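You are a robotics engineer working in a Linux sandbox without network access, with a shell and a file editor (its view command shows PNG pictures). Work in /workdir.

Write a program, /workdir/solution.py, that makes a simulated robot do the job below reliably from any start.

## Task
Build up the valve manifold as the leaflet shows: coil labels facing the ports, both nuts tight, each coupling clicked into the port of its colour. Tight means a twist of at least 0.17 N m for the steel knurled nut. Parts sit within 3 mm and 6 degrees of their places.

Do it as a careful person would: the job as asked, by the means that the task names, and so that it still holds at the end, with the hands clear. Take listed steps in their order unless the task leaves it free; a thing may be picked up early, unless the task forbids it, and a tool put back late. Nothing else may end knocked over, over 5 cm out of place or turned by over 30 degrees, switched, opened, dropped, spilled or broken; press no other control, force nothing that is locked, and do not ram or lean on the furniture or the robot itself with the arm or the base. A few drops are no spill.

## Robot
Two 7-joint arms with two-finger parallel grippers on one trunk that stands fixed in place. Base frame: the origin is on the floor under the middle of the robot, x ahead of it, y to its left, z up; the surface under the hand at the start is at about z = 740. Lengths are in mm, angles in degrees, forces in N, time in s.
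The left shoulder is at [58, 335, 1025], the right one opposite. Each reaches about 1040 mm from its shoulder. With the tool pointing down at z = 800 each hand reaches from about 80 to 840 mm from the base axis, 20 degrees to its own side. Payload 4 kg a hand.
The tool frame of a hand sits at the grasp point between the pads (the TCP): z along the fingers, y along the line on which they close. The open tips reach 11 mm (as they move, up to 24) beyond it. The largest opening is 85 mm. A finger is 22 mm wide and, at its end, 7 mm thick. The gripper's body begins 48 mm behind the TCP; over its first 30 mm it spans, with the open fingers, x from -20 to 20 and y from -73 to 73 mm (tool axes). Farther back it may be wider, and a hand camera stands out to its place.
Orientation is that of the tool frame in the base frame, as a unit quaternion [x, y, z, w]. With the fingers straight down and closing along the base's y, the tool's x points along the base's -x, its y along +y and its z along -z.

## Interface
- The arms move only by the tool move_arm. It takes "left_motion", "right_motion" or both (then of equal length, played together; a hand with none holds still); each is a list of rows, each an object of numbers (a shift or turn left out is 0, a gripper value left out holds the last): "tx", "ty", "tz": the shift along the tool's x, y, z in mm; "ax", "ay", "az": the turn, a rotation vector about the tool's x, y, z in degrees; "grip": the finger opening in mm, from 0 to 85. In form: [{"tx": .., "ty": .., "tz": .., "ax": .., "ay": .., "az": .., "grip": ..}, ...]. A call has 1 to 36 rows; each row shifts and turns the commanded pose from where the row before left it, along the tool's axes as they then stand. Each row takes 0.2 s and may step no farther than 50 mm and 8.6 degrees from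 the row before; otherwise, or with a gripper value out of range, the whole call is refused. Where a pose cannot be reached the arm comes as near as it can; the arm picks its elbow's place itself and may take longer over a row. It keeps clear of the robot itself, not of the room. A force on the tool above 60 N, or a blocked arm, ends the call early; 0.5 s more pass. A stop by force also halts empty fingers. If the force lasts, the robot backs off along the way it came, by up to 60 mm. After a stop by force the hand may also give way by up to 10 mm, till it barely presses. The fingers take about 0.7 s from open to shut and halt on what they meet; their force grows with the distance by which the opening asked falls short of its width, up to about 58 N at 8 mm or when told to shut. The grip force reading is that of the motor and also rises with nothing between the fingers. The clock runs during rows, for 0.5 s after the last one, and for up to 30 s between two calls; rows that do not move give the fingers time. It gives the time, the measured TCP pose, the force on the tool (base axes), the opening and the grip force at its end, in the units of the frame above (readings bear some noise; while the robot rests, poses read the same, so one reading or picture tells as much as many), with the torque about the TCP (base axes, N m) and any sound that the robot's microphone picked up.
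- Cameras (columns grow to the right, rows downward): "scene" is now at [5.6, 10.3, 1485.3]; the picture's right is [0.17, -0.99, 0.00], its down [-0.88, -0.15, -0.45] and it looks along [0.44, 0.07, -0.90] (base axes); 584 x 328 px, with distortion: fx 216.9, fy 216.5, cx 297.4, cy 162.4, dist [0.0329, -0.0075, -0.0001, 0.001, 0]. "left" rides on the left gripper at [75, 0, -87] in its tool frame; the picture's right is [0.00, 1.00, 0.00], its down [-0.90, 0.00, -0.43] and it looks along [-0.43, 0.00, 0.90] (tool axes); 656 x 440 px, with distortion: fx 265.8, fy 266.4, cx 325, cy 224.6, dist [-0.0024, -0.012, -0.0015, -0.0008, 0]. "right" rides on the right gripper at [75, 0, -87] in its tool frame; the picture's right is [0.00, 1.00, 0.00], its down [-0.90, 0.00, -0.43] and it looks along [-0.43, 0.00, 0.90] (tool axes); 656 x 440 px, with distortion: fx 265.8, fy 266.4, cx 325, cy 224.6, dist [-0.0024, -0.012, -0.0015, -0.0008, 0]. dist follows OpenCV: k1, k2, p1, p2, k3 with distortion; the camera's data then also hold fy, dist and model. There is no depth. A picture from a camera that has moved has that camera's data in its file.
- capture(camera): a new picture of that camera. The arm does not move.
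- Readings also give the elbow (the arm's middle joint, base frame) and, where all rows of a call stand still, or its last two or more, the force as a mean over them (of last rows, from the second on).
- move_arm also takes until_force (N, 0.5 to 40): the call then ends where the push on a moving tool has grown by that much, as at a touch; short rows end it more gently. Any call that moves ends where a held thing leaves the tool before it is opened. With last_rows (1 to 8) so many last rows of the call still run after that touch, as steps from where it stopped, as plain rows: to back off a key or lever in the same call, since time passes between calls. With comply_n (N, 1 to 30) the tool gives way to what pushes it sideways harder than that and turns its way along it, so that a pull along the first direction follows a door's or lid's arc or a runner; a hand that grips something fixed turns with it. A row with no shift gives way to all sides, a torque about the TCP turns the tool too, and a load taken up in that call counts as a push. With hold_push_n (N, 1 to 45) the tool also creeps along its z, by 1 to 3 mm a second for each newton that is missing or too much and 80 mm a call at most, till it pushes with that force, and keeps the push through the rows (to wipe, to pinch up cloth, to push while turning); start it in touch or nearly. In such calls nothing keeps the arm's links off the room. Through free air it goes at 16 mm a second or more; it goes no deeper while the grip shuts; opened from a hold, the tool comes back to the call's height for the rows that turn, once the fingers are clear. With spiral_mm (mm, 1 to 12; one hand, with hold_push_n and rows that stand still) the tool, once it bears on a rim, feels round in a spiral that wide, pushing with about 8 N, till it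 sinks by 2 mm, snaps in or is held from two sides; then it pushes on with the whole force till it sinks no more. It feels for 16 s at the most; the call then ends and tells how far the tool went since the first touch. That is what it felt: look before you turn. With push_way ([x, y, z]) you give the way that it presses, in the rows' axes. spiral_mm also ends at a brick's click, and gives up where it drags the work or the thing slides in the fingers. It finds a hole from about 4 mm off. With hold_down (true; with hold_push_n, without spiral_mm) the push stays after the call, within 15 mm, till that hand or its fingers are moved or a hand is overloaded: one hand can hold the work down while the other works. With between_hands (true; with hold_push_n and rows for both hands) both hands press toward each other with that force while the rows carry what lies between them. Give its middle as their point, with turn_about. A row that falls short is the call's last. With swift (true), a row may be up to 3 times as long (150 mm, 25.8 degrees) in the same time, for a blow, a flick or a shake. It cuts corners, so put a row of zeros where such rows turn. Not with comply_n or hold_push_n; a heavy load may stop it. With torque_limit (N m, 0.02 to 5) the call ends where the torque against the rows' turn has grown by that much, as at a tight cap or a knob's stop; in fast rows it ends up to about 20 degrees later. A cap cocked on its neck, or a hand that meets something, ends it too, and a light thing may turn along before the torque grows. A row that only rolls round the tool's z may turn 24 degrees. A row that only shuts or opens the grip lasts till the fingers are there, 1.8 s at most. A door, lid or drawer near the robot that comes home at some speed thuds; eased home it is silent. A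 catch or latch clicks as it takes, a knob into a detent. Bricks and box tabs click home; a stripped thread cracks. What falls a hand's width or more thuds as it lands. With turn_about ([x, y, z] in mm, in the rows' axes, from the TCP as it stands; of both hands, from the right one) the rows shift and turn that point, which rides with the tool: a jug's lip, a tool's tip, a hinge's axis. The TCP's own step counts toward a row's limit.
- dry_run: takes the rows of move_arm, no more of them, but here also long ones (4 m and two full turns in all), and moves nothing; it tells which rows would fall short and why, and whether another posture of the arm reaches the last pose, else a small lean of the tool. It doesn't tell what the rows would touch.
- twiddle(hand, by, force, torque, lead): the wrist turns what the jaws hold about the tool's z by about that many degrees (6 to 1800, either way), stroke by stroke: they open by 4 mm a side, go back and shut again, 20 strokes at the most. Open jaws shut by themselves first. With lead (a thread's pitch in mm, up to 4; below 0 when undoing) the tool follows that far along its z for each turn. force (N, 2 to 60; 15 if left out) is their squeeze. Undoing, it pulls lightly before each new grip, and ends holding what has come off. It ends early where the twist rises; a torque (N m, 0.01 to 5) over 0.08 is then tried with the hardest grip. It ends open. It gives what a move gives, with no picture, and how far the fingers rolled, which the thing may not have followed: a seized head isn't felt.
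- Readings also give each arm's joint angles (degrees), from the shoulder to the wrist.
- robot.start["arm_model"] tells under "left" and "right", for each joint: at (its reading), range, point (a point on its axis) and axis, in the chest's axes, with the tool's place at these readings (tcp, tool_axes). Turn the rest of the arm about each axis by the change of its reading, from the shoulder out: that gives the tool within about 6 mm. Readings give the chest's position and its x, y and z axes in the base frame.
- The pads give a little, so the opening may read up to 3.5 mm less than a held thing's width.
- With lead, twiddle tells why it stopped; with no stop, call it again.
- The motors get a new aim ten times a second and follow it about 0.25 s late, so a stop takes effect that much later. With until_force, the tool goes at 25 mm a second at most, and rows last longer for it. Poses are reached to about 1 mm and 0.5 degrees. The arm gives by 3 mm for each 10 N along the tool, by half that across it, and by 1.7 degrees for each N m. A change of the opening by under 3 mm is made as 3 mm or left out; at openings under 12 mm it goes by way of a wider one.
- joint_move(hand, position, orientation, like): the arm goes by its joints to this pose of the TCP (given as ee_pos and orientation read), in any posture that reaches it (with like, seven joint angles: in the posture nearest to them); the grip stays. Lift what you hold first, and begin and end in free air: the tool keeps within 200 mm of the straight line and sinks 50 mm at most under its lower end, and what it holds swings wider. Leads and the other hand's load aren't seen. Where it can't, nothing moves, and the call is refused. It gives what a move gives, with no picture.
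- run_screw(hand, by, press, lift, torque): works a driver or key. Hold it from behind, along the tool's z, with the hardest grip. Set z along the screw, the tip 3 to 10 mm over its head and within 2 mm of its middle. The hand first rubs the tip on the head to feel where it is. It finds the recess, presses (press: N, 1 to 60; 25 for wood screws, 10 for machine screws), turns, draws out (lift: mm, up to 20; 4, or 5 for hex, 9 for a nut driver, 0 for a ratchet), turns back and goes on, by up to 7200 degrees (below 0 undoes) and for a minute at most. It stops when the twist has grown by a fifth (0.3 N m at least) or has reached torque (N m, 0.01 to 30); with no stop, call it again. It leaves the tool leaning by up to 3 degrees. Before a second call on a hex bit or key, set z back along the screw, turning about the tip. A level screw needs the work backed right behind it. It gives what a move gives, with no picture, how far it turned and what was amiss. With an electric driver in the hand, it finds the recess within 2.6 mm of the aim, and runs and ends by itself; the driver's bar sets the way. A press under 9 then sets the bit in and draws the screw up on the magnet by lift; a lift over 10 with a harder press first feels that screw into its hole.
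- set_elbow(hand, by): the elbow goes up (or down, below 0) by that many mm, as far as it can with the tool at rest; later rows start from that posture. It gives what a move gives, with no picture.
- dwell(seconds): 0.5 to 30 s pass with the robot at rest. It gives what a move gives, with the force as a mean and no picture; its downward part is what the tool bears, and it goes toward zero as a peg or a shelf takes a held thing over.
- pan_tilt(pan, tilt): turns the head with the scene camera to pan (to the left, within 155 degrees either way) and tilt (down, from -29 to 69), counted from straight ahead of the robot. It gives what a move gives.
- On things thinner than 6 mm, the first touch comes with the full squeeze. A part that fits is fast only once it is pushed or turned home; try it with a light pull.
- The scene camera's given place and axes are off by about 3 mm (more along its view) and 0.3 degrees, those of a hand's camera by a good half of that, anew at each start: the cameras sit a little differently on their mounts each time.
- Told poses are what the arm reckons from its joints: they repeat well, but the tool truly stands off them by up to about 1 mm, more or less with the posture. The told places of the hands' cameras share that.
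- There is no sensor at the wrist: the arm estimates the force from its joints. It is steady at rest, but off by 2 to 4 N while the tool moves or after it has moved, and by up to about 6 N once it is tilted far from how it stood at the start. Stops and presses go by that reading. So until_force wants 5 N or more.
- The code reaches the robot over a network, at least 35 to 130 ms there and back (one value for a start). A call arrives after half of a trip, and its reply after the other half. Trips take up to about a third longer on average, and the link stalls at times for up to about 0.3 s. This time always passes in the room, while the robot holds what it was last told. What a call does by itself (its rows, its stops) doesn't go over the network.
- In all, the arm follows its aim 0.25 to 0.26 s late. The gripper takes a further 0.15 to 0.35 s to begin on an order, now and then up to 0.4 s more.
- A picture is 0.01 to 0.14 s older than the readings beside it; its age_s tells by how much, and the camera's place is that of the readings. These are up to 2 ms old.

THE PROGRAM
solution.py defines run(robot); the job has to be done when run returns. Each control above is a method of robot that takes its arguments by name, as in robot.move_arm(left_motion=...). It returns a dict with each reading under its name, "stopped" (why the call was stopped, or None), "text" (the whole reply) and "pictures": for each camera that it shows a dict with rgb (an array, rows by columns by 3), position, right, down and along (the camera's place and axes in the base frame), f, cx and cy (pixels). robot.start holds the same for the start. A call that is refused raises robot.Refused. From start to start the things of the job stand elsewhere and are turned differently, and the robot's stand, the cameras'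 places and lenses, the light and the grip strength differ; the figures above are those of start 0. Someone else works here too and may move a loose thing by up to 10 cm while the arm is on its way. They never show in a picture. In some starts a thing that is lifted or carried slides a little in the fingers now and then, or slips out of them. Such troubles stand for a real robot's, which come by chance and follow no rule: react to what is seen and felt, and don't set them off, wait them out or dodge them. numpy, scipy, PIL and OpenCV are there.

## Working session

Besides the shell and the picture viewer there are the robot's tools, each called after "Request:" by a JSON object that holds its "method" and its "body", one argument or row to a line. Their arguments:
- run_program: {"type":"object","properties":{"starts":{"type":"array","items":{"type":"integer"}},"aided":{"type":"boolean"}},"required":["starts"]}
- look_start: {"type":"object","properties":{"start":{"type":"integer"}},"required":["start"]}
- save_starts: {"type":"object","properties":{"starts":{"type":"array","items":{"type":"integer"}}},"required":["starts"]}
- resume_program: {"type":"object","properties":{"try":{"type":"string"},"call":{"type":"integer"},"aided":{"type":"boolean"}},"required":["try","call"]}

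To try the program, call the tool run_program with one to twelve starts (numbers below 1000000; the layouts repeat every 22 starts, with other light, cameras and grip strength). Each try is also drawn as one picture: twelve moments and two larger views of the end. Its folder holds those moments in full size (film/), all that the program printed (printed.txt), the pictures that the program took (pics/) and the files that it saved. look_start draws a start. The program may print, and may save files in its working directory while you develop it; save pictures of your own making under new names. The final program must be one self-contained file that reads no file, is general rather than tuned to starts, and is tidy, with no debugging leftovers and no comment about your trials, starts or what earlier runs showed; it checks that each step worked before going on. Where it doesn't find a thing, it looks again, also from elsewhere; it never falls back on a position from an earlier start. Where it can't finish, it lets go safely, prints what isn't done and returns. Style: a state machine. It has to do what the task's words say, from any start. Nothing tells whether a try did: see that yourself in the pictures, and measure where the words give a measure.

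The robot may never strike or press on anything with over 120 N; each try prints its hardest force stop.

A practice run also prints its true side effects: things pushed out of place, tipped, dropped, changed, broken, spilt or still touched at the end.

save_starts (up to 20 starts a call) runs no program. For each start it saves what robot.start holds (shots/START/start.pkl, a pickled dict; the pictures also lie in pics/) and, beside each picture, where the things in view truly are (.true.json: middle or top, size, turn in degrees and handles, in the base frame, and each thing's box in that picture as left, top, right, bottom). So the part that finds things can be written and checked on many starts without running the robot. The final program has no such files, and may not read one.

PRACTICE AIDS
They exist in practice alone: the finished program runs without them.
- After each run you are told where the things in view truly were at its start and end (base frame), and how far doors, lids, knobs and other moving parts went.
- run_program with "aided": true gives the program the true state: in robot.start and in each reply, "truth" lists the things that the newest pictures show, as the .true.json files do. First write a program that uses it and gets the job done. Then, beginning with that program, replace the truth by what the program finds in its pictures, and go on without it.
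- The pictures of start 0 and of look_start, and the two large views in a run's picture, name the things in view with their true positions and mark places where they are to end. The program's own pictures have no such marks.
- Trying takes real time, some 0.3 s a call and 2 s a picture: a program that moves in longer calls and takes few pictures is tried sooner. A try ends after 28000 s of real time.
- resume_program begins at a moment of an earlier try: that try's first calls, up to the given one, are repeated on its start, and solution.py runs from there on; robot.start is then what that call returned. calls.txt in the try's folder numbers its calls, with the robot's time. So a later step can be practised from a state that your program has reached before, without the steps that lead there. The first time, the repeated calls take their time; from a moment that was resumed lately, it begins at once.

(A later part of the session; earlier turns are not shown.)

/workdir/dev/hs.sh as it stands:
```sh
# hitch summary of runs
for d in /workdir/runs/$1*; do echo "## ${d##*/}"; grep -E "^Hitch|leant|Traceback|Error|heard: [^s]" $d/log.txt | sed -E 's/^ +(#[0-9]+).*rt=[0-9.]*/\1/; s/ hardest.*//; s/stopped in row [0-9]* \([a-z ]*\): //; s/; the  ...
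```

Request:
{"method": "run_program", "body": {
  "starts": [200,201,202,203,204,205,206,207,208,209,210,211]
}}

```text
start 200: the program ran to its end; ended at 1890 s after 836 calls; force stops 0; side effects: none; picture: runs/021_start200/film.png
truly, at the start (base frame, mm): valve plunger middle [792.0, -33.0, 758.0], turned -159.0 degrees; brass core tube middle [757.0, -125.0, 765.0], turned 73.0 degrees; black solenoid coil middle [602.0, -415.0, 758.0], turned -43.0 degrees; valve plunger middle [550.0, 169.0, 758.0], turned 108.0 degrees; brass core tube middle [630.0, 78.0, 765.0], turned -169.0 degrees; black solenoid coil middle [743.0, -458.0, 758.0], turned -71.0 degrees; valve plunger middle [464.0, -72.0, 758.0], turned 137.0 degrees; brass core tube middle [820.0, 108.0, 765.0], turned -74.0 degrees; black solenoid coil middle [754.0, -324.0, 758.0], turned 57.0 degrees; red clamp bar middle [438.0, -212.0, 746.0], turned 128.0 degrees; blue outlet coupling middle [604.0, -36.0, 748.0], turned -98.0 degrees; red outlet coupling middle [668.0, -218.0, 748.0], turned -40.0 degrees; green outlet coupling middle [698.0, -45.0, 748.0], turned 54.0 degrees; steel knurled nut middle [340.0, -419.0, 748.0], turned 57.0 degrees; steel knurled nut middle [757.0, -173.0, 748.0], turned -52.0 degrees; valve parts holder middle [555.0, 45.0, 749.0], turned -90.0 degrees
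truly, at the end (base frame, mm): brass core tube middle [617.0, -210.0, 790.0], turned 88.0 degrees; black solenoid coil middle [623.0, -210.0, 788.0], turned -90.0 degrees; brass core tube middle [617.0, -156.0, 790.0], turned -168.0 degrees; black solenoid coil middle [624.0, -155.0, 788.0], turned -90.0 degrees; brass core tube middle [617.0, -264.0, 790.0], turned -120.0 degrees; black solenoid coil middle [623.0, -264.0, 788.0], turned -90.0 degrees; red clamp bar middle [617.0, -210.0, 812.0], turned 90.0 degrees; blue outlet coupling middle [573.0, -156.0, 781.0], turned 78.0 degrees; red outlet coupling middle [573.0, -210.0, 781.0], turned -166.0 degrees; green outlet coupling middle [573.0, -264.0, 781.0], turned -105.0 degrees; steel knurled nut middle [617.0, -308.0, 826.0], turned -125.0 degrees; steel knurled nut middle [617.0, -112.0, 827.0], turned -120.0 degrees; valve parts holder middle [555.0, 45.0, 749.0], turned -90.0 degrees
tasks left 0 hitches 4

start 201: the program ran to its end; ended at 1263 s after 511 calls; force stops 0; side effects: none; picture: runs/021_start201/film.png
truly, at the start (base frame, mm): valve plunger middle [390.0, 43.0, 758.0], turned 82.0 degrees; brass core tube middle [774.0, -102.0, 765.0], turned 8.0 degrees; black solenoid coil middle [453.0, -142.0, 758.0], turned -19.0 degrees; valve plunger middle [605.0, 247.0, 763.0], turned 125.0 degrees; brass core tube middle [485.0, 27.0, 765.0], turned 54.0 degrees; black solenoid coil middle [707.0, -404.0, 758.0], turned -169.0 degrees; valve plunger middle [541.0, 66.0, 758.0], turned 47.0 degrees; brass core tube middle [528.0, -50.0, 765.0], turned 111.0 degrees; black solenoid coil middle [495.0, -431.0, 758.0], turned -158.0 degrees; red clamp bar middle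 [695.0, -30.0, 746.0], turned 101.0 degrees; blue outlet coupling middle [459.0, 166.0, 748.0], turned 27.0 degrees; red outlet coupling middle [616.0, 107.0, 748.0], turned 86.0 degrees; green outlet coupling middle [484.0, 284.0, 748.0], turned 119.0 degrees; steel knurled nut middle [555.0, -410.0, 748.0], turned 170.0 degrees; steel knurled nut middle [686.0, -237.0, 748.0], turned 40.0 degrees; valve parts holder middle [612.0, 195.0, 749.0], turned -108.0 degrees
truly, at the end (base frame, mm): brass core tube middle [617.0, -164.0, 790.0], turned -67.0 degrees; black solenoid coil middle [623.0, -164.0, 788.0], turned -90.0 degrees; brass core tube middle [617.0, -56.0, 790.0], turned 54.0 degrees; black solenoid coil middle [624.0, -56.0, 788.0], turned -90.0 degrees; brass core tube middle [617.0, -110.0, 790.0], turned 110.0 degrees; black solenoid coil middle [624.0, -110.0, 788.0], turned -90.0 degrees; red clamp bar middle [618.0, -111.0, 812.0], turned 90.0 degrees; blue outlet coupling middle [573.0, -56.0, 781.0], turned -180.0 degrees; red outlet coupling middle [574.0, -110.0, 781.0], turned 12.0 degrees; green outlet coupling middle [573.0, -164.0, 781.0], turned 179.0 degrees; steel knurled nut middle [617.0, -208.0, 826.0], turned 117.0 degrees; steel knurled nut middle [617.0, -12.0, 827.0], turned 89.0 degrees; valve parts holder middle [612.0, 195.0, 749.0], turned -108.0 degrees
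tasks left 0 hitches 0

start 202: the program ran to its end; ended at 1262 s after 533 calls; force stops 0; side effects: none; picture: runs/021_start202/film.png
truly, at the start (base frame, mm): valve plunger middle [399.0, 75.0, 758.0], turned -153.0 degrees; brass core tube middle [664.0, -59.0, 765.0], turned 48.0 degrees; black solenoid coil middle [657.0, -387.0, 758.0], turned 118.0 degrees; valve plunger middle [676.0, -264.0, 758.0], turned -19.0 degrees; brass core tube middle [473.0, -162.0, 765.0], turned 158.0 degrees; black solenoid coil middle [777.0, -440.0, 758.0], turned -15.0 degrees; valve plunger middle [525.0, 160.0, 758.0], turned 131.0 degrees; brass core tube middle [623.0, 199.0, 765.0], turned -32.0 degrees; black solenoid coil middle [413.0, -288.0, 758.0], turned 13.0 degrees; red clamp bar middle [710.0, -230.0, 746.0], turned -90.0 degrees; blue outlet coupling middle [479.0, -277.0, 748.0], turned -62.0 degrees; red outlet coupling middle [519.0, -137.0, 748.0], turned 69.0 degrees; green outlet coupling middle [419.0, -101.0, 748.0], turned -180.0 degrees; steel knurled nut middle [655.0, -508.0, 748.0], turned 158.0 degrees; steel knurled nut middle [724.0, -370.0, 748.0], turned 79.0 degrees; valve parts holder middle [555.0, 45.0, 749.0], turned -90.0 degrees
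truly, at the end (base frame, mm): black solenoid coil middle [623.0, -156.0, 788.0], turned -90.0 degrees; black solenoid coil middle [624.0, -264.0, 788.0], turned -90.0 degrees; black solenoid coil middle [624.0, -210.0, 788.0], turned -90.0 degrees; red clamp bar middle [618.0, -210.0, 812.0], turned -90.0 degrees; blue outlet coupling middle [573.0, -156.0, 781.0], turned -179.0 degrees; red outlet coupling middle [573.0, -210.0, 781.0], turned -102.0 degrees; green outlet coupling middle [573.0, -264.0, 781.0], turned 166.0 degrees; steel knurled nut middle [617.0, -112.0, 826.0], turned -173.0 degrees; steel knurled nut middle [617.0, -308.0, 826.0], turned 64.0 degrees; valve parts holder middle [555.0, 45.0, 749.0], turned -90.0 degrees
tasks left 0 hitches 1

start 203: the program ran to its end; ended at 1290 s after 524 calls; force stops 0; side effects: none; picture: runs/021_start203/film.png
truly, at the start (base frame, mm): valve plunger middle [726.0, 112.0, 758.0], turned -44.0 degrees; brass core tube middle [539.0, -117.0, 765.0], turned -99.0 degrees; black solenoid coil middle [666.0, -313.0, 758.0], turned -56.0 degrees; valve plunger middle [496.0, -55.0, 758.0], turned 10.0 degrees; brass core tube middle [547.0, -52.0, 765.0], turned 98.0 degrees; black solenoid coil middle [623.0, -441.0, 758.0], turned 81.0 degrees; valve plunger middle [678.0, 322.0, 758.0], turned 124.0 degrees; brass core tube middle [463.0, 113.0, 765.0], turned 119.0 degrees; black solenoid coil middle [462.0, -187.0, 758.0], turned -84.0 degrees; red clamp bar middle [775.0, -166.0, 746.0], turned 90.0 degrees; blue outlet coupling middle [456.0, 39.0, 748.0], turned -165.0 degrees; red outlet coupling middle [810.0, 251.0, 748.0], turned -82.0 degrees; green outlet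 coupling middle [543.0, 23.0, 748.0], turned 30.0 degrees; steel knurled nut middle [796.0, -329.0, 748.0], turned 174.0 degrees; steel knurled nut middle [575.0, -277.0, 748.0], turned -17.0 degrees; valve parts holder middle [605.0, 145.0, 749.0], turned -90.0 degrees
truly, at the end (base frame, mm): black solenoid coil middle [675.0, -110.0, 788.0], turned -90.0 degrees; brass core tube middle [667.0, -56.0, 790.0], turned 83.0 degrees; black solenoid coil middle [673.0, -164.0, 788.0], turned -90.0 degrees; brass core tube middle [668.0, -110.0, 790.0], turned 102.0 degrees; black solenoid coil middle [674.0, -57.0, 788.0], turned -91.0 degrees; red clamp bar middle [667.0, -110.0, 812.0], turned 90.0 degrees; blue outlet coupling middle [623.0, -56.0, 781.0], turned 179.0 degrees; red outlet coupling middle [623.0, -110.0, 782.0], turned -169.0 degrees; green outlet coupling middle [624.0, -164.0, 781.0], turned 178.0 degrees; steel knurled nut middle [667.0, -12.0, 827.0], turned 176.0 degrees; steel knurled nut middle [667.0, -208.0, 826.0], turned -92.0 degrees; valve parts holder middle [605.0, 145.0, 749.0], turned -90.0 degrees
tasks left 0 hitches 1

start 204: the program ran to its end; ended at 1495 s after 711 calls; force stops 0; side effects: none; picture: runs/021_start204/film.png
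truly, at the start (base frame, mm): valve plunger middle [544.0, -38.0, 758.0], turned -55.0 degrees; brass core tube middle [714.0, 10.0, 765.0], turned 127.0 degrees; black solenoid coil middle [719.0, -442.0, 758.0], turned -170.0 degrees; valve plunger middle [510.0, 35.0, 758.0], turned 67.0 degrees; brass core tube middle [349.0, 162.0, 765.0], turned -162.0 degrees; black solenoid coil middle [420.0, -384.0, 758.0], turned 169.0 degrees; valve plunger middle [649.0, 82.0, 758.0], turned -23.0 degrees; brass core tube middle [705.0, -157.0, 765.0], turned 152.0 degrees; black solenoid coil middle [674.0, -286.0, 758.0], turned 52.0 degrees; red clamp bar middle [415.0, -67.0, 746.0], turned 106.0 degrees; blue outlet coupling middle [715.0, 158.0, 748.0], turned 66.0 degrees; red outlet coupling middle [664.0, -105.0, 748.0], turned -37.0 degrees; green outlet coupling middle [663.0, -45.0, 748.0], turned -111.0 degrees; steel knurled nut middle [557.0, -327.0, 748.0], turned -175.0 degrees; steel knurled nut middle [381.0, -233.0, 748.0], turned 129.0 degrees; valve parts holder middle [555.0, 145.0, 749.0], turned -90.0 degrees
truly, at the end (base frame, mm): brass core tube middle [617.0, -111.0, 790.0], turned 127.0 degrees; black solenoid coil middle [624.0, -56.0, 788.0], turned -90.0 degrees; black solenoid coil middle [624.0, -164.0, 788.0], turned -90.0 degrees; brass core tube middle [617.0, -56.0, 790.0], turned 167.0 degrees; black solenoid coil middle [623.0, -110.0, 788.0], turned -89.0 degrees; red clamp bar middle [618.0, -111.0, 812.0], turned 90.0 degrees; blue outlet coupling middle [573.0, -56.0, 781.0], turned -180.0 degrees; red outlet coupling middle [573.0, -110.0, 781.0], turned -101.0 degrees; green outlet coupling middle [573.0, -164.0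, 781.0], turned -123.0 degrees; steel knurled nut middle [617.0, -12.0, 827.0], turned -169.0 degrees; steel knurled nut middle [617.0, -208.0, 826.0], turned 51.0 degrees; valve parts holder middle [555.0, 145.0, 749.0], turned -90.0 degrees
tasks left 0 hitches 2

start 205: the program ran to its end; ended at 1331 s after 568 calls; force stops 0; side effects: none; picture: runs/021_start205/film.png
truly, at the start (base frame, mm): valve plunger middle [512.0, 35.0, 758.0], turned -49.0 degrees; brass core tube middle [761.0, 38.0, 765.0], turned -21.0 degrees; black solenoid coil middle [568.0, -419.0, 758.0], turned -88.0 degrees; valve plunger middle [823.0, 96.0, 758.0], turned 111.0 degrees; brass core tube middle [412.0, -121.0, 765.0], turned 149.0 degrees; black solenoid coil middle [512.0, -224.0, 758.0], turned -98.0 degrees; valve plunger middle [482.0, -143.0, 758.0], turned 86.0 degrees; brass core tube middle [578.0, 193.0, 765.0], turned 70.0 degrees; black solenoid coil middle [688.0, -543.0, 758.0], turned 72.0 degrees; red clamp bar middle [736.0, -228.0, 746.0], turned 88.0 degrees; blue outlet coupling middle [693.0, 31.0, 748.0], turned -112.0 degrees; red outlet coupling middle [685.0, -36.0, 748.0], turned 50.0 degrees; green outlet coupling middle [514.0, -64.0, 748.0], turned -139.0 degrees; steel knurled nut middle [598.0, -369.0, 748.0], turned -160.0 degrees; steel knurled nut middle [690.0, -462.0, 748.0], turned -58.0 degrees; valve parts holder middle [605.0, 45.0, 749.0], turned -90.0 degrees
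truly, at the end (base frame, mm): brass core tube middle [667.0, -210.0, 790.0], turned -20.0 degrees; black solenoid coil middle [673.0, -210.0, 788.0], turned -90.0 degrees; brass core tube middle [667.0, -156.0, 790.0], turned 149.0 degrees; black solenoid coil middle [673.0, -156.0, 788.0], turned -90.0 degrees; brass core tube middle [667.0, -264.0, 790.0], turned 12.0 degrees; black solenoid coil middle [674.0, -265.0, 788.0], turned -90.0 degrees; red clamp bar middle [667.0, -210.0, 812.0], turned 90.0 degrees; blue outlet coupling middle [623.0, -157.0, 781.0], turned -180.0 degrees; red outlet coupling middle [624.0, -210.0, 781.0], turned 32.0 degrees; green outlet coupling middle [624.0, -264.0, 781.0], turned 180.0 degrees; steel knurled nut middle [667.0, -308.0, 826.0], turned 167.0 degrees; steel knurled nut middle [667.0, -112.0, 827.0], turned -21.0 degrees; valve parts holder middle [605.0, 45.0, 749.0], turned -90.0 degrees
tasks left 0 hitches 0

start 206: the program ran to its end; ended at 1390 s after 578 calls; force stops 0; side effects: none; picture: runs/021_start206/film.png
truly, at the start (base frame, mm): valve plunger middle [434.0, 35.0, 758.0], turned 26.0 degrees; brass core tube middle [636.0, 191.0, 765.0], turned -40.0 degrees; black solenoid coil middle [386.0, -61.0, 758.0], turned 24.0 degrees; brass core tube middle [444.0, -42.0, 765.0], turned 51.0 degrees; black solenoid coil middle [748.0, -393.0, 758.0], turned 21.0 degrees; valve plunger middle [622.0, 320.0, 758.0], turned 79.0 degrees; brass core tube middle [751.0, 157.0, 765.0], turned 154.0 degrees; black solenoid coil middle [593.0, -294.0, 758.0], turned 10.0 degrees; red clamp bar middle [719.0, -118.0, 746.0], turned 91.0 degrees; blue outlet coupling middle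 [396.0, 223.0, 748.0], turned -171.0 degrees; red outlet coupling middle [437.0, 302.0, 748.0], turned -29.0 degrees; green outlet coupling middle [507.0, 53.0, 748.0], turned -140.0 degrees; steel knurled nut middle [673.0, -166.0, 748.0], turned -11.0 degrees; steel knurled nut middle [675.0, 51.0, 748.0], turned -165.0 degrees; valve parts holder middle [555.0, 195.0, 749.0], turned -90.0 degrees
truly, at the end (base frame, mm): brass core tube middle [617.0, -6.0, 790.0], turned -70.0 degrees; black solenoid coil middle [623.0, -6.0, 788.0], turned -90.0 degrees; brass core tube middle [617.0, -60.0, 790.0], turned 65.0 degrees; black solenoid coil middle [624.0, -114.0, 788.0], turned -90.0 degrees; brass core tube middle [617.0, -114.0, 790.0], turned 139.0 degrees; black solenoid coil middle [623.0, -60.0, 788.0], turned -90.0 degrees; red clamp bar middle [617.0, -59.0, 812.0], turned 90.0 degrees; blue outlet coupling middle [573.0, -6.0, 781.0], turned 179.0 degrees; red outlet coupling middle [574.0, -60.0, 781.0], turned 101.0 degrees; green outlet coupling middle [574.0, -115.0, 781.0], turned -102.0 degrees; steel knurled nut middle [617.0, -158.0, 826.0], turned -85.0 degrees; steel knurled nut middle [617.0, 38.0, 826.0], turned 175.0 degrees; valve parts holder middle [555.0, 195.0, 749.0], turned -90.0 degrees
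tasks left 0 hitches 0

start 207: the program ran to its end; ended at 1377 s after 575 calls; force stops 0; side effects: none; picture: runs/021_start207/film.png
truly, at the start (base frame, mm): valve plunger middle [469.0, -30.0, 758.0], turned 131.0 degrees; brass core tube middle [455.0, -75.0, 765.0], turned 155.0 degrees; black solenoid coil middle [400.0, -423.0, 758.0], turned 5.0 degrees; valve plunger middle [723.0, -74.0, 758.0], turned 31.0 degrees; brass core tube middle [534.0, -189.0, 765.0], turned 103.0 degrees; black solenoid coil middle [490.0, -251.0, 758.0], turned 158.0 degrees; valve plunger middle [383.0, 59.0, 758.0], turned 178.0 degrees; brass core tube middle [580.0, 161.0, 765.0], turned -20.0 degrees; black solenoid coil middle [700.0, -299.0, 758.0], turned -133.0 degrees; red clamp bar middle [844.0, 48.0, 746.0], turned -39.0 degrees; blue outlet coupling middle [672.0, -123.0, 748.0], turned 89.0 degrees; red outlet coupling middle [394.0, -2.0, 748.0], turned -115.0 degrees; green outlet coupling middle [706.0, 8.0, 748.0], turned 106.0 degrees; steel knurled nut middle [780.0, -179.0, 748.0], turned -46.0 degrees; steel knurled nut middle [497.0, -448.0, 748.0], turned -42.0 degrees; valve parts holder middle [555.0, 45.0, 749.0], turned -90.0 degrees
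truly, at the end (base frame, mm): black solenoid coil middle [624.0, -264.0, 788.0], turned -90.0 degrees; black solenoid coil middle [623.0, -156.0, 788.0], turned -90.0 degrees; black solenoid coil middle [623.0, -210.0, 788.0], turned -90.0 degrees; red clamp bar middle [618.0, -211.0, 812.0], turned -90.0 degrees; blue outlet coupling middle [573.0, -156.0, 781.0], turned 102.0 degrees; red outlet coupling middle [573.0, -210.0, 781.0], turned -178.0 degrees; green outlet coupling middle [573.0, -264.0, 781.0], turned 64.0 degrees; steel knurled nut middle [617.0, -308.0, 826.0], turned -107.0 degrees; steel knurled nut middle [617.0, -112.0, 826.0], turned -26.0 degrees; valve parts holder middle [555.0, 45.0, 749.0], turned -90.0 degrees
tasks left 0 hitches 2

start 208: the program ran to its end; ended at 1452 s after 633 calls; force stops 0; side effects: none; picture: runs/021_start208/film.png
truly, at the start (base frame, mm): valve plunger middle [757.0, 50.0, 758.0], turned -167.0 degrees; brass core tube middle [469.0, -23.0, 765.0], turned 28.0 degrees; black solenoid coil middle [411.0, -185.0, 758.0], turned 99.0 degrees; valve plunger middle [763.0, -50.0, 758.0], turned -72.0 degrees; brass core tube middle [463.0, -249.0, 765.0], turned -167.0 degrees; black solenoid coil middle [397.0, -251.0, 758.0], turned 53.0 degrees; valve plunger middle [741.0, -150.0, 758.0], turned -160.0 degrees; brass core tube middle [480.0, -152.0, 765.0], turned -28.0 degrees; black solenoid coil middle [508.0, -365.0, 758.0], turned -15.0 degrees; red clamp bar middle [721.0, -299.0, 746.0], turned -84.0 degrees; blue outlet coupling middle [721.0, -51.0, 748.0], turned 96.0 degrees; red outlet coupling middle [672.0, -252.0, 748.0], turned -88.0 degrees; green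 outlet coupling middle [531.0, -185.0, 748.0], turned -116.0 degrees; steel knurled nut middle [594.0, -384.0, 748.0], turned 69.0 degrees; steel knurled nut middle [424.0, -431.0, 748.0], turned -100.0 degrees; valve parts holder middle [555.0, 45.0, 749.0], turned -90.0 degrees
truly, at the end (base frame, mm): brass core tube middle [618.0, -156.0, 790.0], turned 13.0 degrees; black solenoid coil middle [624.0, -210.0, 788.0], turned -90.0 degrees; brass core tube middle [618.0, -264.0, 790.0], turned -152.0 degrees; black solenoid coil middle [624.0, -264.0, 788.0], turned -90.0 degrees; brass core tube middle [617.0, -210.0, 790.0], turned -44.0 degrees; black solenoid coil middle [624.0, -156.0, 788.0], turned -90.0 degrees; red clamp bar middle [618.0, -211.0, 812.0], turned -90.0 degrees; blue outlet coupling middle [573.0, -156.0, 781.0], turned -151.0 degrees; red outlet coupling middle [573.0, -210.0, 781.0], turned 169.0 degrees; green outlet coupling middle [573.0, -264.0, 781.0], turned -124.0 degrees; steel knurled nut middle [617.0, -112.0, 827.0], turned 87.0 degrees; steel knurled nut middle [617.0, -308.0, 826.0], turned -144.0 degrees; valve parts holder middle [555.0, 45.0, 749.0], turned -90.0 degrees
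tasks left 0 hitches 2

start 209: the program ran to its end; ended at 1333 s after 535 calls; force stops 0; side effects: none; picture: runs/021_start209/film.png
truly, at the start (base frame, mm): valve plunger middle [471.0, -107.0, 758.0], turned -92.0 degrees; brass core tube middle [698.0, 214.0, 765.0], turned -119.0 degrees; black solenoid coil middle [435.0, -183.0, 758.0], turned 84.0 degrees; valve plunger middle [529.0, -110.0, 745.0], turned 80.0 degrees; brass core tube middle [695.0, 102.0, 765.0], turned -172.0 degrees; black solenoid coil middle [755.0, -468.0, 758.0], turned 16.0 degrees; valve plunger middle [709.0, -68.0, 758.0], turned -103.0 degrees; brass core tube middle [752.0, -89.0, 765.0], turned 4.0 degrees; black solenoid coil middle [440.0, -265.0, 758.0], turned 89.0 degrees; red clamp bar middle [683.0, -206.0, 746.0], turned -93.0 degrees; blue outlet coupling middle [486.0, -45.0, 748.0], turned -164.0 degrees; red outlet coupling middle [466.0, 115.0, 748.0], turned 96.0 degrees; green outlet coupling middle [653.0, 166.0, 748.0], turned 75.0 degrees; steel knurled nut middle [768.0, -35.0, 748.0], turned 25.0 degrees; steel knurled nut middle [614.0, -394.0, 748.0], turned -47.0 degrees; valve parts holder middle [555.0, 95.0, 749.0], turned -90.0 degrees
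truly, at the end (base frame, mm): brass core tube middle [617.0, -160.0, 790.0], turned -179.0 degrees; black solenoid coil middle [623.0, -106.0, 788.0], turned -90.0 degrees; brass core tube middle [617.0, -214.0, 790.0], turned 54.0 degrees; black solenoid coil middle [624.0, -214.0, 788.0], turned -90.0 degrees; brass core tube middle [617.0, -106.0, 790.0], turned 4.0 degrees; black solenoid coil middle [623.0, -160.0, 788.0], turned -90.0 degrees; red clamp bar middle [617.0, -160.0, 812.0], turned -90.0 degrees; blue outlet coupling middle [573.0, -106.0, 781.0], turned -179.0 degrees; red outlet coupling middle [573.0, -160.0, 781.0], turned 180.0 degrees; green outlet coupling middle [573.0, -214.0, 781.0], turned 180.0 degrees; steel knurled nut middle [617.0, -258.0, 826.0], turned -9.0 degrees; steel knurled nut middle [617.0, -62.0, 827.0], turned -27.0 degrees; valve parts holder middle [555.0, 95.0, 749.0], turned -90.0 degrees
tasks left 0 hitches 0

start 210: the program ran to its end; ended at 1365 s after 586 calls; force stops 0; side effects: none; picture: runs/021_start210/film.png
truly, at the start (base frame, mm): valve plunger middle [688.0, 46.0, 758.0], turned -21.0 degrees; brass core tube middle [768.0, -142.0, 765.0], turned 89.0 degrees; black solenoid coil middle [592.0, -499.0, 758.0], turned 20.0 degrees; valve plunger middle [559.0, -131.0, 758.0], turned 116.0 degrees; brass core tube middle [507.0, -30.0, 765.0], turned 56.0 degrees; black solenoid coil middle [397.0, -481.0, 758.0], turned -58.0 degrees; valve plunger middle [685.0, 11.0, 758.0], turned -84.0 degrees; brass core tube middle [822.0, 125.0, 765.0], turned 160.0 degrees; black solenoid coil middle [526.0, -249.0, 758.0], turned -32.0 degrees; red clamp bar middle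 [431.0, -132.0, 746.0], turned 147.0 degrees; blue outlet coupling middle [781.0, -28.0, 748.0], turned -103.0 degrees; red outlet coupling middle [752.0, 122.0, 748.0], turned 136.0 degrees; green outlet coupling middle [831.0, 42.0, 748.0], turned 77.0 degrees; steel knurled nut middle [695.0, -379.0, 748.0], turned -11.0 degrees; steel knurled nut middle [741.0, -189.0, 748.0], turned 106.0 degrees; valve parts holder middle [605.0, 45.0, 749.0], turned -90.0 degrees
truly, at the end (base frame, mm): brass core tube middle [668.0, -210.0, 790.0], turned 91.0 degrees; black solenoid coil middle [674.0, -156.0, 788.0], turned -90.0 degrees; brass core tube middle [667.0, -156.0, 790.0], turned 42.0 degrees; black solenoid coil middle [673.0, -264.0, 788.0], turned -90.0 degrees; black solenoid coil middle [674.0, -210.0, 788.0], turned -90.0 degrees; red clamp bar middle [667.0, -210.0, 812.0], turned 90.0 degrees; blue outlet coupling middle [623.0, -156.0, 781.0], turned -101.0 degrees; red outlet coupling middle [623.0, -210.0, 781.0], turned -99.0 degrees; green outlet coupling middle [623.0, -264.0, 781.0], turned 146.0 degrees; steel knurled nut middle [667.0, -112.0, 826.0], turned -33.0 degrees; steel knurled nut middle [667.0, -308.0, 826.0], turned 32.0 degrees; valve parts holder middle [605.0, 45.0, 749.0], turned -90.0 degrees
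tasks left 0 hitches 0

start 211: the program ran to its end; ended at 1311 s after 562 calls; force stops 0; side effects: none; picture: runs/021_start211/film.png
truly, at the start (base frame, mm): valve plunger middle [679.0, -174.0, 758.0], turned 169.0 degrees; brass core tube middle [633.0, 17.0, 765.0], turned -88.0 degrees; black solenoid coil middle [590.0, -455.0, 758.0], turned 74.0 degrees; valve plunger middle [488.0, -199.0, 758.0], turned -142.0 degrees; brass core tube middle [640.0, 66.0, 765.0], turned 157.0 degrees; black solenoid coil middle [399.0, -255.0, 758.0], turned 137.0 degrees; valve plunger middle [526.0, -117.0, 758.0], turned 91.0 degrees; brass core tube middle [515.0, -149.0, 765.0], turned -179.0 degrees; black solenoid coil middle [767.0, -425.0, 758.0], turned 2.0 degrees; red clamp bar middle [728.0, -166.0, 746.0], turned -86.0 degrees; blue outlet coupling middle [468.0, -142.0, 748.0], turned 96.0 degrees; red outlet coupling middle [502.0, -292.0, 748.0], turned -49.0 degrees; green outlet coupling middle [791.0, 8.0, 748.0], turned 50.0 degrees; steel knurled nut middle [638.0, -529.0, 748.0], turned -125.0 degrees; steel knurled nut middle [576.0, -387.0, 748.0], turned -39.0 degrees; valve parts holder middle [555.0, 45.0, 749.0], turned -90.0 degrees
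truly, at the end (base frame, mm): brass core tube middle [618.0, -156.0, 790.0], turned -89.0 degrees; black solenoid coil middle [623.0, -210.0, 788.0], turned -90.0 degrees; brass core tube middle [617.0, -264.0, 790.0], turned 52.0 degrees; black solenoid coil middle [624.0, -156.0, 788.0], turned -90.0 degrees; brass core tube middle [617.0, -210.0, 790.0], turned 166.0 degrees; black solenoid coil middle [624.0, -264.0, 788.0], turned -90.0 degrees; red clamp bar middle [617.0, -210.0, 812.0], turned -90.0 degrees; blue outlet coupling middle [573.0, -156.0, 781.0], turned -101.0 degrees; red outlet coupling middle [573.0, -210.0, 781.0], turned 179.0 degrees; green outlet coupling middle [574.0, -264.0, 781.0], turned 165.0 degrees; steel knurled nut middle [617.0, -112.0, 826.0], turned -67.0 degrees; steel knurled nut middle [617.0, -308.0, 826.0], turned -52.0 degrees; valve parts holder middle [555.0, 45.0, 749.0], turned -90.0 degrees
tasks left 0 hitches 3
```

```bash
cd /workdir; cp -r src src_bak_021; cat src/*.py > solution_clean_021.py; bash dev/hs.sh 021; for d in runs/021*; do echo -n "${d##*start}: snaps $(grep -c 'heard: snap' $d/log.txt) tight $(grep -c 'rose to the torque' $d/log.txt) seem $(grep -c 'does not seem' $d/log.txt); "; done; echo; grep -h "rose to the torque" runs/021_start201/log.txt | cut -c1-420
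```

```text
## 021_start200
      1 Hitch: the coil is not where it was
      1 Hitch: no plunger is found within reach
      1 Hitch: the nut does not get tight
      1 Hitch: the blue coupling goes in too far, as if it were upside down
## 021_start201
## 021_start202
      1 Hitch: joint_move was refused: it found no way there; nothing moved
## 021_start203
      1 Hitch: the nut is not where it was
## 021_start204
      2 Hitch: no green coupling is found within reach
## 021_start205
## 021_start206
## 021_start207
      1 Hitch: the right hand was stopped: the held thing left the tool
      1 Hitch: the blue coupling is not where it was
## 021_start208
      1 Hitch: joint_move was refused: it found no way there; nothing moved
      1 Hitch: the right hand was stopped: the held thing left the tool
## 021_start209
## 021_start210
## 021_start211
      1 Hitch: the green coupling is not where it was
      2 Hitch: joint_move was refused: it found no way there; nothing moved
200: snaps 3 tight 3 seem 0; 201: snaps 3 tight 3 seem 0; 202: snaps 3 tight 3 seem 0; 203: snaps 3 tight 3 seem 0; 204: snaps 3 tight 3 seem 0; 205: snaps 3 tight 3 seem 0; 206: snaps 3 tight 3 seem 0; 207: snaps 3 tight 3 seem 0; 208: snaps 3 tight 3 seem 0; 209: snaps 3 tight 3 seem 0; 210: snaps 3 tight 3 seem 0; 211: snaps 3 tight 3 seem 0; 
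   #314 t=862.3 twiddle r {by: 900.0,torque: 0.3,lead: 1.0} p=[616.9,-208.0,849.7] yaw=-198.6 tilt=0.5 F=[0.6,0.2,1.3] T=[-0.04,0.18,0.1] o=35.2 g=0.1 j=[15,45,4,76,-3,59,-29] rt=55.0 fingers rolled: 433.0 strokes: 5 stopped: the twist at the wrist rose to the torque asked for
   #321 t=896.2 twiddle r {by: 900.0,torque: 0.3,lead: 1.0} p=[617.0,-11.7,847.7] yaw=60.2 tilt=0.1 F=[-1.0,0.6,0.9] T=[-0.05,0.02,0.13] o=35.5 g=0.1 j=[40,57,26,55,-22,73,-138] rt=64.3 fingers rolled: 110.0 strokes: 4 stopped: the twist at the wrist rose to the torque asked for
   #328 t=918.8 twiddle r {by: 900.0,torque: 0.3,lead: 1.0} p=[618.0,-207.9,848.0] yaw=6.2 tilt=0.2 F=[-0.2,1.3,0.3] T=[-0.27,0.19,-0.01] o=36.5 g=0.0 j=[32,50,39,76,-32,65,-164] rt=33.4 fingers rolled: 48.0 strokes: 2 stopped: the twist at the wrist rose to the torque asked for
```

View /workdir/runs/021_start200/film.png

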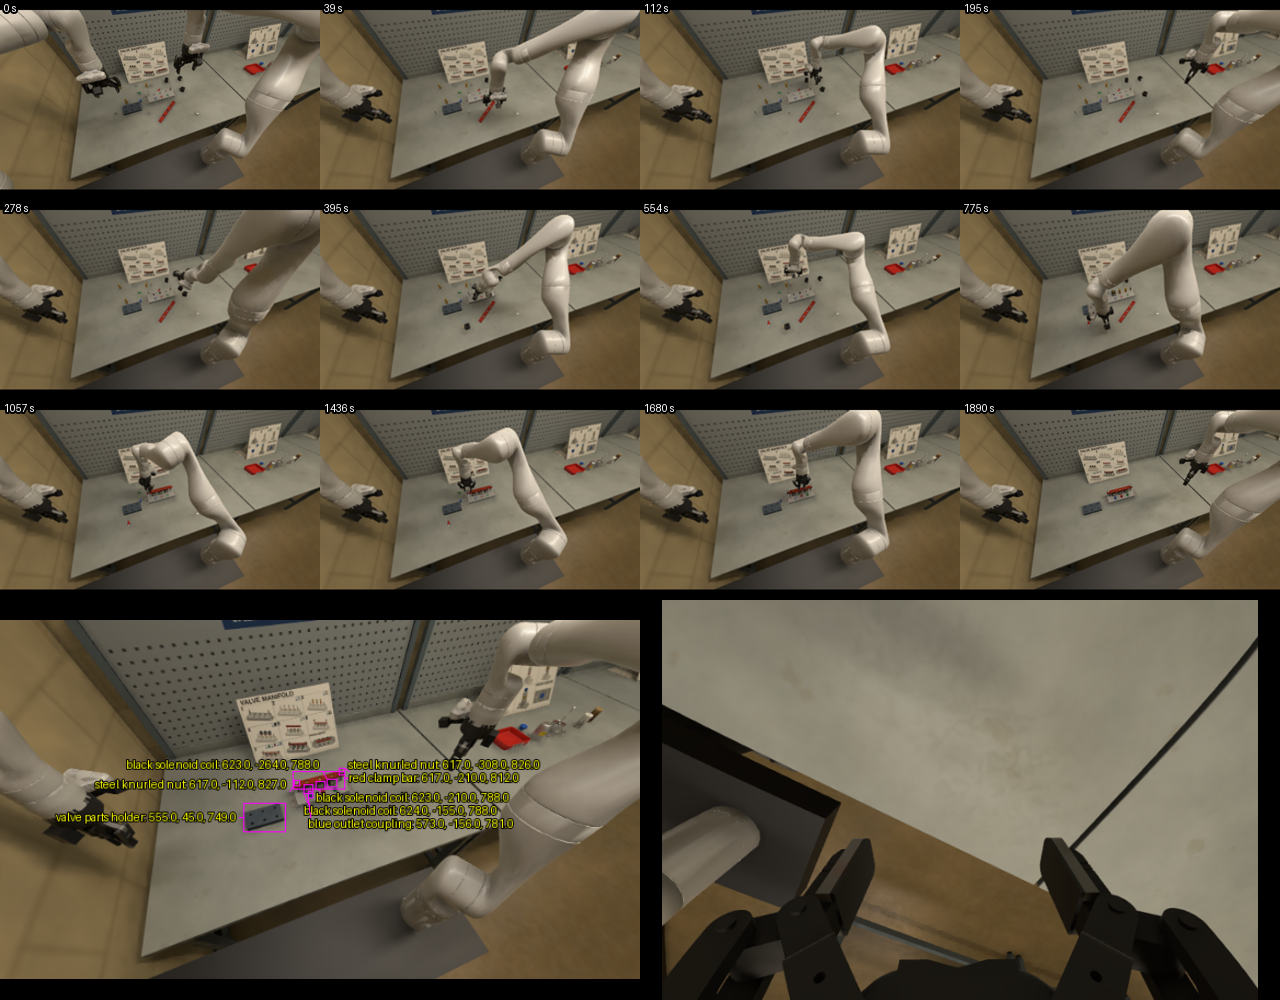

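```bash
cd /workdir && L=runs/021_start200/log.txt; grep -E "^ seek|^Hitch|^ plan .*None|review gone: [a-z]" $L | head -12 | cut -c1-210; echo; awk '/== choose fit nut/{c=1} c' $L | grep -E "twiddle|SITS.*nut|^Hitch|orient.*nut|^ lower short|== (run_down|tighten|insert)" | sed -E 's/ F=.*rt=[0-9.]*//; s/stopped: the twist.*/TIGHT/' | cut -c1-170 | head -48
```

```text
 seek 24 21s missing ['green coupling', 'plunger'] doubts plunger[575.7,-342.7,744.3]/90:0.45 green coupling[695.1,-45.7,747.3]/90:0.44 plunger[790.9,-33.0,757.6]/0:0.43 | last plunger[550.3,168.8,757.6]/0:0.71
 seek 4 1s missing ['green coupling'] doubts | last plunger[462.3,-73.4,757.6]/0:0.67 plunger[607.2,-342.9,744.3]/90:0.68
 seek 4 0s missing [] doubts | last plunger[607.2,-342.9,744.3]/90:0.68 green coupling[697.7,-45.7,747.3]/90:0.58
 review gone: coil[600.4,-412.9,757.6]/0:0.03 | ok: plun:0.68
Hitch: the coil is not where it was
 seek 5 3s missing ['coil'] doubts coil[543.7,-410.6,757.6]/0:0.94 coil[543.7,-410.6,757.6]/180:0.94 coil[544.3,-410.4,755.5]/90:0.57 | last plunger[614.7,-156.0,773.6]/0:0.64 plunger[614.5,-210.0,773.6]/0:0.65
 seek 4 3s missing [] doubts | last plunger[614.5,-210.0,773.6]/0:0.65 coil[544.0,-410.7,757.6]/180:0.78
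 plan 4s None
Hitch: no plunger is found within reach
 seek 5 2s missing ['plunger'] doubts plunger[548.2,-165.3,774.3]/90:0.31 | last coil[359.9,-23.4,757.6]/0:0.86 red coupling[435.5,91.2,747.3]/90:0.68
 seek 4 1s missing ['plunger'] doubts | last coil[359.9,-23.4,757.6]/0:0.86 red coupling[435.5,91.2,747.3]/90:0.68
 seek 35 8s missing ['plunger'] doubts plunger[874.1,37.8,744.3]/90:0.46 plunger[792.2,-31.0,757.6]/0:0.44 plunger[639.0,104.5,744.3]/90:0.32 | last coil[359.8,-24.2,757.6]/0:0.91 red coupling[437.4,90.1,747.3]

 orient 4 nut[756.4,-170.6,746.7]/0:0.60 ev 0.59 
 lower short -0.4 lat [0.6,-0.9]
 lower short -0.6 lat [0.1,-0.6]
== insert fit nut
 lower short 6.7 lat [1.5,-0.6]
 SITS True 1 nut 0.78 [0.3,0.2,-0.0] [-0.0,0.4,-0.0]
== run_down run down nut
 lower short -0.2 lat [-0.3,-0.4]
   #535 t=1057.3 twiddle r {by: 900.0,torque: 0.3,lead: 1.0} p=[616.4,-108.9,856.7] yaw=-240.1 tilt=0.7 fingers rolled: 900.0 strokes: 6
   #536 t=1103.5 twiddle r {by: 900.0,torque: 0.3,lead: 1.0} p=[618.1,-108.1,861.1] yaw=-159.5 tilt=0.6 fingers rolled: 460.0 strokes: 4 stopped: the grip shut on nothing
   #537 t=1105.6 twiddle r {by: 620.0,torque: 0.3,lead: 1.0} p=[618.1,-108.1,861.1] yaw=-159.5 tilt=0.6 fingers rolled: 0.0 strokes: 0 stopped: the jaws are shut, and hol
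   #538 t=1107.7 twiddle r {by: 620.0,torque: 0.3,lead: 1.0} p=[618.1,-108.1,861.1] yaw=-159.5 tilt=0.6 fingers rolled: 0.0 strokes: 0 stopped: the jaws are shut, and hol
   #539 t=1109.8 twiddle r {by: 620.0,torque: 0.3,lead: 1.0} p=[618.1,-108.1,861.1] yaw=-159.5 tilt=0.6 fingers rolled: 0.0 strokes: 0 stopped: the jaws are shut, and hol
   #540 t=1111.9 twiddle r {by: 620.0,torque: 0.3,lead: 1.0} p=[618.1,-108.1,861.1] yaw=-159.5 tilt=0.6 fingers rolled: 0.0 strokes: 0 stopped: the jaws are shut, and hol
 SITS True 1 nut 0.76 [-0.1,0.1,0.1] [-0.0,-0.4,-0.0]
 orient 4 nut[340.1,-419.0,748.5]/0:0.68 ev 0.49 
 lower short 0.7 lat [0.1,-0.2]
 lower short 0.1 lat [0.1,0.4]
== insert fit nut
 lower short 5.2 lat [1.1,-0.3]
 SITS True 1 nut 0.77 [0.7,0.2,0.1] [-0.1,0.5,0.0]
== tighten tighten nut
 lower short 0.2 lat [0.3,-0.1]
   #572 t=1221.7 twiddle r {by: 900.0,torque: 0.3,lead: 1.0} p=[617.5,-305.8,856.0] yaw=89.1 tilt=0.5 fingers rolled: 900.0 strokes: 6
   #573 t=1268.5 twiddle r {by: 900.0,torque: 0.3,lead: 1.0} p=[619.6,-306.0,860.8] yaw=-190.9 tilt=1.2 fingers rolled: 460.0 strokes: 4 stopped: the grip shut on nothing
   #574 t=1270.6 twiddle r {by: 900.0,torque: 0.3,lead: 1.0} p=[619.6,-306.0,860.8] yaw=-190.9 tilt=1.2 fingers rolled: 0.0 strokes: 0 stopped: the jaws are shut, and hol
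   #575 t=1272.7 twiddle r {by: 900.0,torque: 0.3,lead: 1.0} p=[619.4,-306.0,860.9] yaw=-190.9 tilt=1.2 fingers rolled: 0.0 strokes: 0 stopped: the jaws are shut, and hol
   #576 t=1274.8 twiddle r {by: 900.0,torque: 0.3,lead: 1.0} p=[619.6,-306.0,860.9] yaw=-190.9 tilt=1.2 fingers rolled: 0.0 strokes: 0 stopped: the jaws are shut, and hol
   #577 t=1276.9 twiddle r {by: 900.0,torque: 0.3,lead: 1.0} p=[619.6,-306.0,860.9] yaw=-190.9 tilt=1.2 fingers rolled: 0.0 strokes: 0 stopped: the jaws are shut, and hol
Hitch: the nut does not get tight
== tighten tighten nut
 lower short -0.3 lat [0.2,0.3]
   #584 t=1356.5 twiddle r {by: 900.0,torque: 0.3,lead: 1.0} p=[617.1,-305.9,852.7] yaw=33.6 tilt=0.5 fingers rolled: 860.0 strokes: 7 TIGHT
 SITS True 1 nut 0.81 [-0.1,0.1,1.0] [-0.1,0.2,0.0]
== tighten tighten nut
 lower short -0.2 lat [0.4,0.4]
   #591 t=1436.3 twiddle r {by: 900.0,torque: 0.3,lead: 1.0} p=[616.5,-109.6,851.7] yaw=-194.1 tilt=0.5 fingers rolled: 434.0 strokes: 6 TIGHT
 SITS True 1 nut 0.75 [-0.1,0.3,0.9] [-0.2,-0.3,-0.0]
== tighten tighten nut
 lower short -0.7 lat [0.1,-0.1]
   #598 t=1456.0 twiddle r {by: 900.0,torque: 0.3,lead: 1.0} p=[617.5,-306.4,848.0] yaw=-240.6 tilt=0.1 fingers rolled: 0.0 strokes: 2 TIGHT
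 SITS True 1 nut 0.81 [-0.1,-0.0,0.7] [-0.2,-0.2,-0.0]
 lower short 0.4 lat [0.2,-0.5]
 lower short -0.8 lat [0.2,-0.1]
 lower short 7.9 lat [0.1,-0.0]
 lower short 1.0 lat [0.2,-0.0]
 lower short 0.8 lat [0.6,-0.0]
== insert fit green coupling
```

```bash
cd /workdir && for d in runs/021*; do echo -n "${d##*start}: "; grep twiddle $d/log.txt | grep -v "jaws are shut" | sed -E 's/.*p=\[[^,]*,[^,]*,8([0-9.]*)\].*F=\[[^,]*,[^,]*,([-0-9.]*)\].*rolled: ([0-9]*).*strokes: ([0-9]*)(.{0,19}).*/\1:\3\/\4\5/; s/ stopped: the twist/T/; s/ stopped: the grip /N/' | tr '\n' ' '; echo; done; sed -n '/^class Arm/,$p' src/50_arm.py
```

```text
200: 56.7:900/6 61.1:460/4N 56.0:900/6 60.8:460/4N 52.7:860/7T 51.7:434/6T 48.0:0/2T 
201: 50.7:900/6 48.4:870/6 48.1:210/3 52.2:900/6 50.4:900/6 49.7:433/5T 47.7:110/4T 48.0:48/2T 
202: 52.1:880/6 51.0:900/6 51.0:200/3 52.1:900/6 51.2:900/6 49.9:383/5T 48.5:173/5T 48.6:1/2T 
203: 54.0:830/6 52.6:900/6 52.4:250/3 53.9:900/6 52.4:830/6 51.2:476/5T 49.0:148/3T 48.9:17/2T 
204: 54.1:900/6 51.8:800/5 51.5:280/3 51.8:900/6 49.8:780/5 48.2:501/5T 49.0:163/4T 48.3:0/2T 
205: 52.4:870/6 51.7:900/6 51.8:210/3 51.6:900/6 50.1:780/5 48.4:501/5T 49.5:129/5T 47.9:1/2T 
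206: 53.5:900/6 53.0:900/6 53.1:180/2 50.7:900/6 46.8:830/6 45.7:450/5T 48.8:153/4T 48.4:1/2T 
207: 54.3:900/6 52.1:820/6 51.4:260/3 53.3:900/6 51.6:850/6 50.8:425/5T 49.0:172/4T 48.7:1/2T 
208: 52.0:900/6 50.8:820/6 50.9:260/3 51.3:900/6 49.3:820/6 48.9:476/5T 49.1:132/4T 48.4:2/2T 
209: 53.4:900/6 52.1:780/5 51.9:300/3 50.6:900/6 49.4:780/5 49.2:501/5T 49.8:97/5T 48.6:0/2T 
210: 52.7:900/6 51.5:820/6 51.7:260/3 53.3:900/6 52.1:840/6 51.5:450/5T 48.0:173/4T 48.7:1/2T 
211: 51.3:850/6 49.2:900/6 49.0:230/3 51.6:900/6 49.8:850/6 49.2:424/5T 48.3:160/4T 48.5:2/2T 
class Arm:
    def __init__(self, link, name):
        self.link, self.name = link, name
        chest = shift(*link.readings["chest position"])
        chest[:3, :3] = np.transpose(link.readings["chest axes"])
        self.kinematics = Kinematics(link.readings["arm_model"][name], chest)
        self.side = np.sign(self.kinematics.shoulder[1])
        self.camera = Body(None, MOUNT)        # in the tool's frame
        self.aim = self.pose                   # where the rows given so far have sent the tool

    def reading(self, what):
        return np.array(self.link.readings[f"{self.name}_{what}"], float)

    @property
    def pose(self):
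        pose = shift(*self.reading("ee_pos"))
        pose[:3, :3] = Rotation.from_quat(self.reading("orientation")).as_matrix()
        return pose

    @property
    def joints(self):
        return self.reading("joint angles")

    @property
    def opening(self):
        return float(np.clip(self.reading("opening"), 0, OPEN + 1))

    def play(self, rows, **options):
        return self.link.call("move_arm", **{f"{self.name}_motion": rows}, **options)

    def follow(self, poses, grip=None, **options):
        """Sends the tool through the poses; returns why it was stopped, or None."""
        rows = []
        for pose in poses:
            step, self.aim = inverse(self.aim) @ pose, pose
            rows.append(dict(zip(ROW_KEYS, np.r_[step[:3, 3], rotvec(step)].round(4).tolist())))
        if grip is not None:
            rows[0]["grip"] = float(grip)
        for first in range(0, len(rows), MOST_ROWS):
            stopped = self.play(rows[first:first + MOST_ROWS], **options)["stopped"]
            if stopped:
                self.aim = self.pose
                return stopped
        return None

    def glide(self, poses, **options):
        """Moves through free air and comes to rest. The joints stick a little, so a small miss is only half believed."""
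        stopped = self.follow(poses + poses[-1:], **options)
        if stopped:
            raise Hitch(f"the {self.name} hand was stopped: {stopped}")
        miss = inverse(self.aim) @ self.pose
        miss = np.r_[miss[:3, 3], rotvec(miss)]
        self.aim = self.aim @ twist(miss * (0.5 if norm(miss) < 2 else 1))

    def move(self, goal, step=25.0, **options):
        self.glide(straight(self.aim, goal, step), **options)

    def lift(self, height):
        self.move(shift(z=height) @ self.aim, step=12)

    def lower(self, goal, step):
        """Goes over the goal and down to it, or till the hand touches something; returns how far short it stays."""
        above = shift(z=self.aim[2, 3] - goal[2, 3]) @ goal
        stopped = self.follow(straight(self.aim, above, step) + straight(above, goal, step), until_force=TOUCH)
        if stopped and "as much as was asked" not in stopped:
            raise Hitch(f"the {self.name} hand was stopped: {stopped}")
        return self.pose[2, 3] - goal[2, 3]

    def push(self, most):
        """Pushes along the tool in small steps, up to that force, and eases off; tells whether something snapped in.

        The arm yields sideways under the load, so each step also sets the tool back on its line."""
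        line, idle = self.pose, self.reading("contact_force")
        for _ in range(24):
            miss = inverse(self.pose) @ line
            stopped = self.follow([self.aim @ twist((miss[0, 3], miss[1, 3], 2.5, *rotvec(miss)))])
            snapped = "snap" in self.link.readings["text"]
            if snapped or stopped or norm(self.reading("contact_force") - idle) > most:
                break
        eased = line @ shift(z=(inverse(line) @ self.pose)[2, 3])
        self.follow(straight(self.aim, eased, 25) + [eased] * 2)
        return snapped

    def twiddle(self, degrees, torque):
        """Turns a nut down; returns how far the fingers rolled, and whether its twist rose to the torque."""
        text = self.link.call("twiddle", hand=self.name, by=float(degrees), torque=torque, lead=THREAD_PITCH)["text"]
        self.aim = self.pose
        rolled = re.search(r"fingers rolled: (-?[\d.]+)", text)
        return float(rolled[1]) if rolled else 0.0, "rose to the torque" in text

    def swing(self, goal, joints):
        """Goes by the joints, into the given posture; in two legs where one of them has to turn very far."""
        if np.abs(joints - self.joints).max() > 175:
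            halfway = (joints + self.joints) / 2
            self.swing(self.kinematics.forward(halfway)[0], halfway)
        reply = self.link.call("joint_move", hand=self.name, position=goal[:3, 3].tolist(), like=joints.tolist(),
                               orientation=Rotation.from_matrix(goal[:3, :3]).as_quat().tolist())
        self.aim = self.pose
        if reply["stopped"]:
            raise Hitch(f"the {self.name} hand was stopped: {reply['stopped']}")

    def grip(self, opening):
        self.play([{"grip": float(np.clip(opening, 0, OPEN))}])

    def look(self, load=None):
        picture = self.link.call("capture", camera=self.name)["pictures"][self.name]
        return View(picture, self.camera, self.pose, self.opening, load)
```

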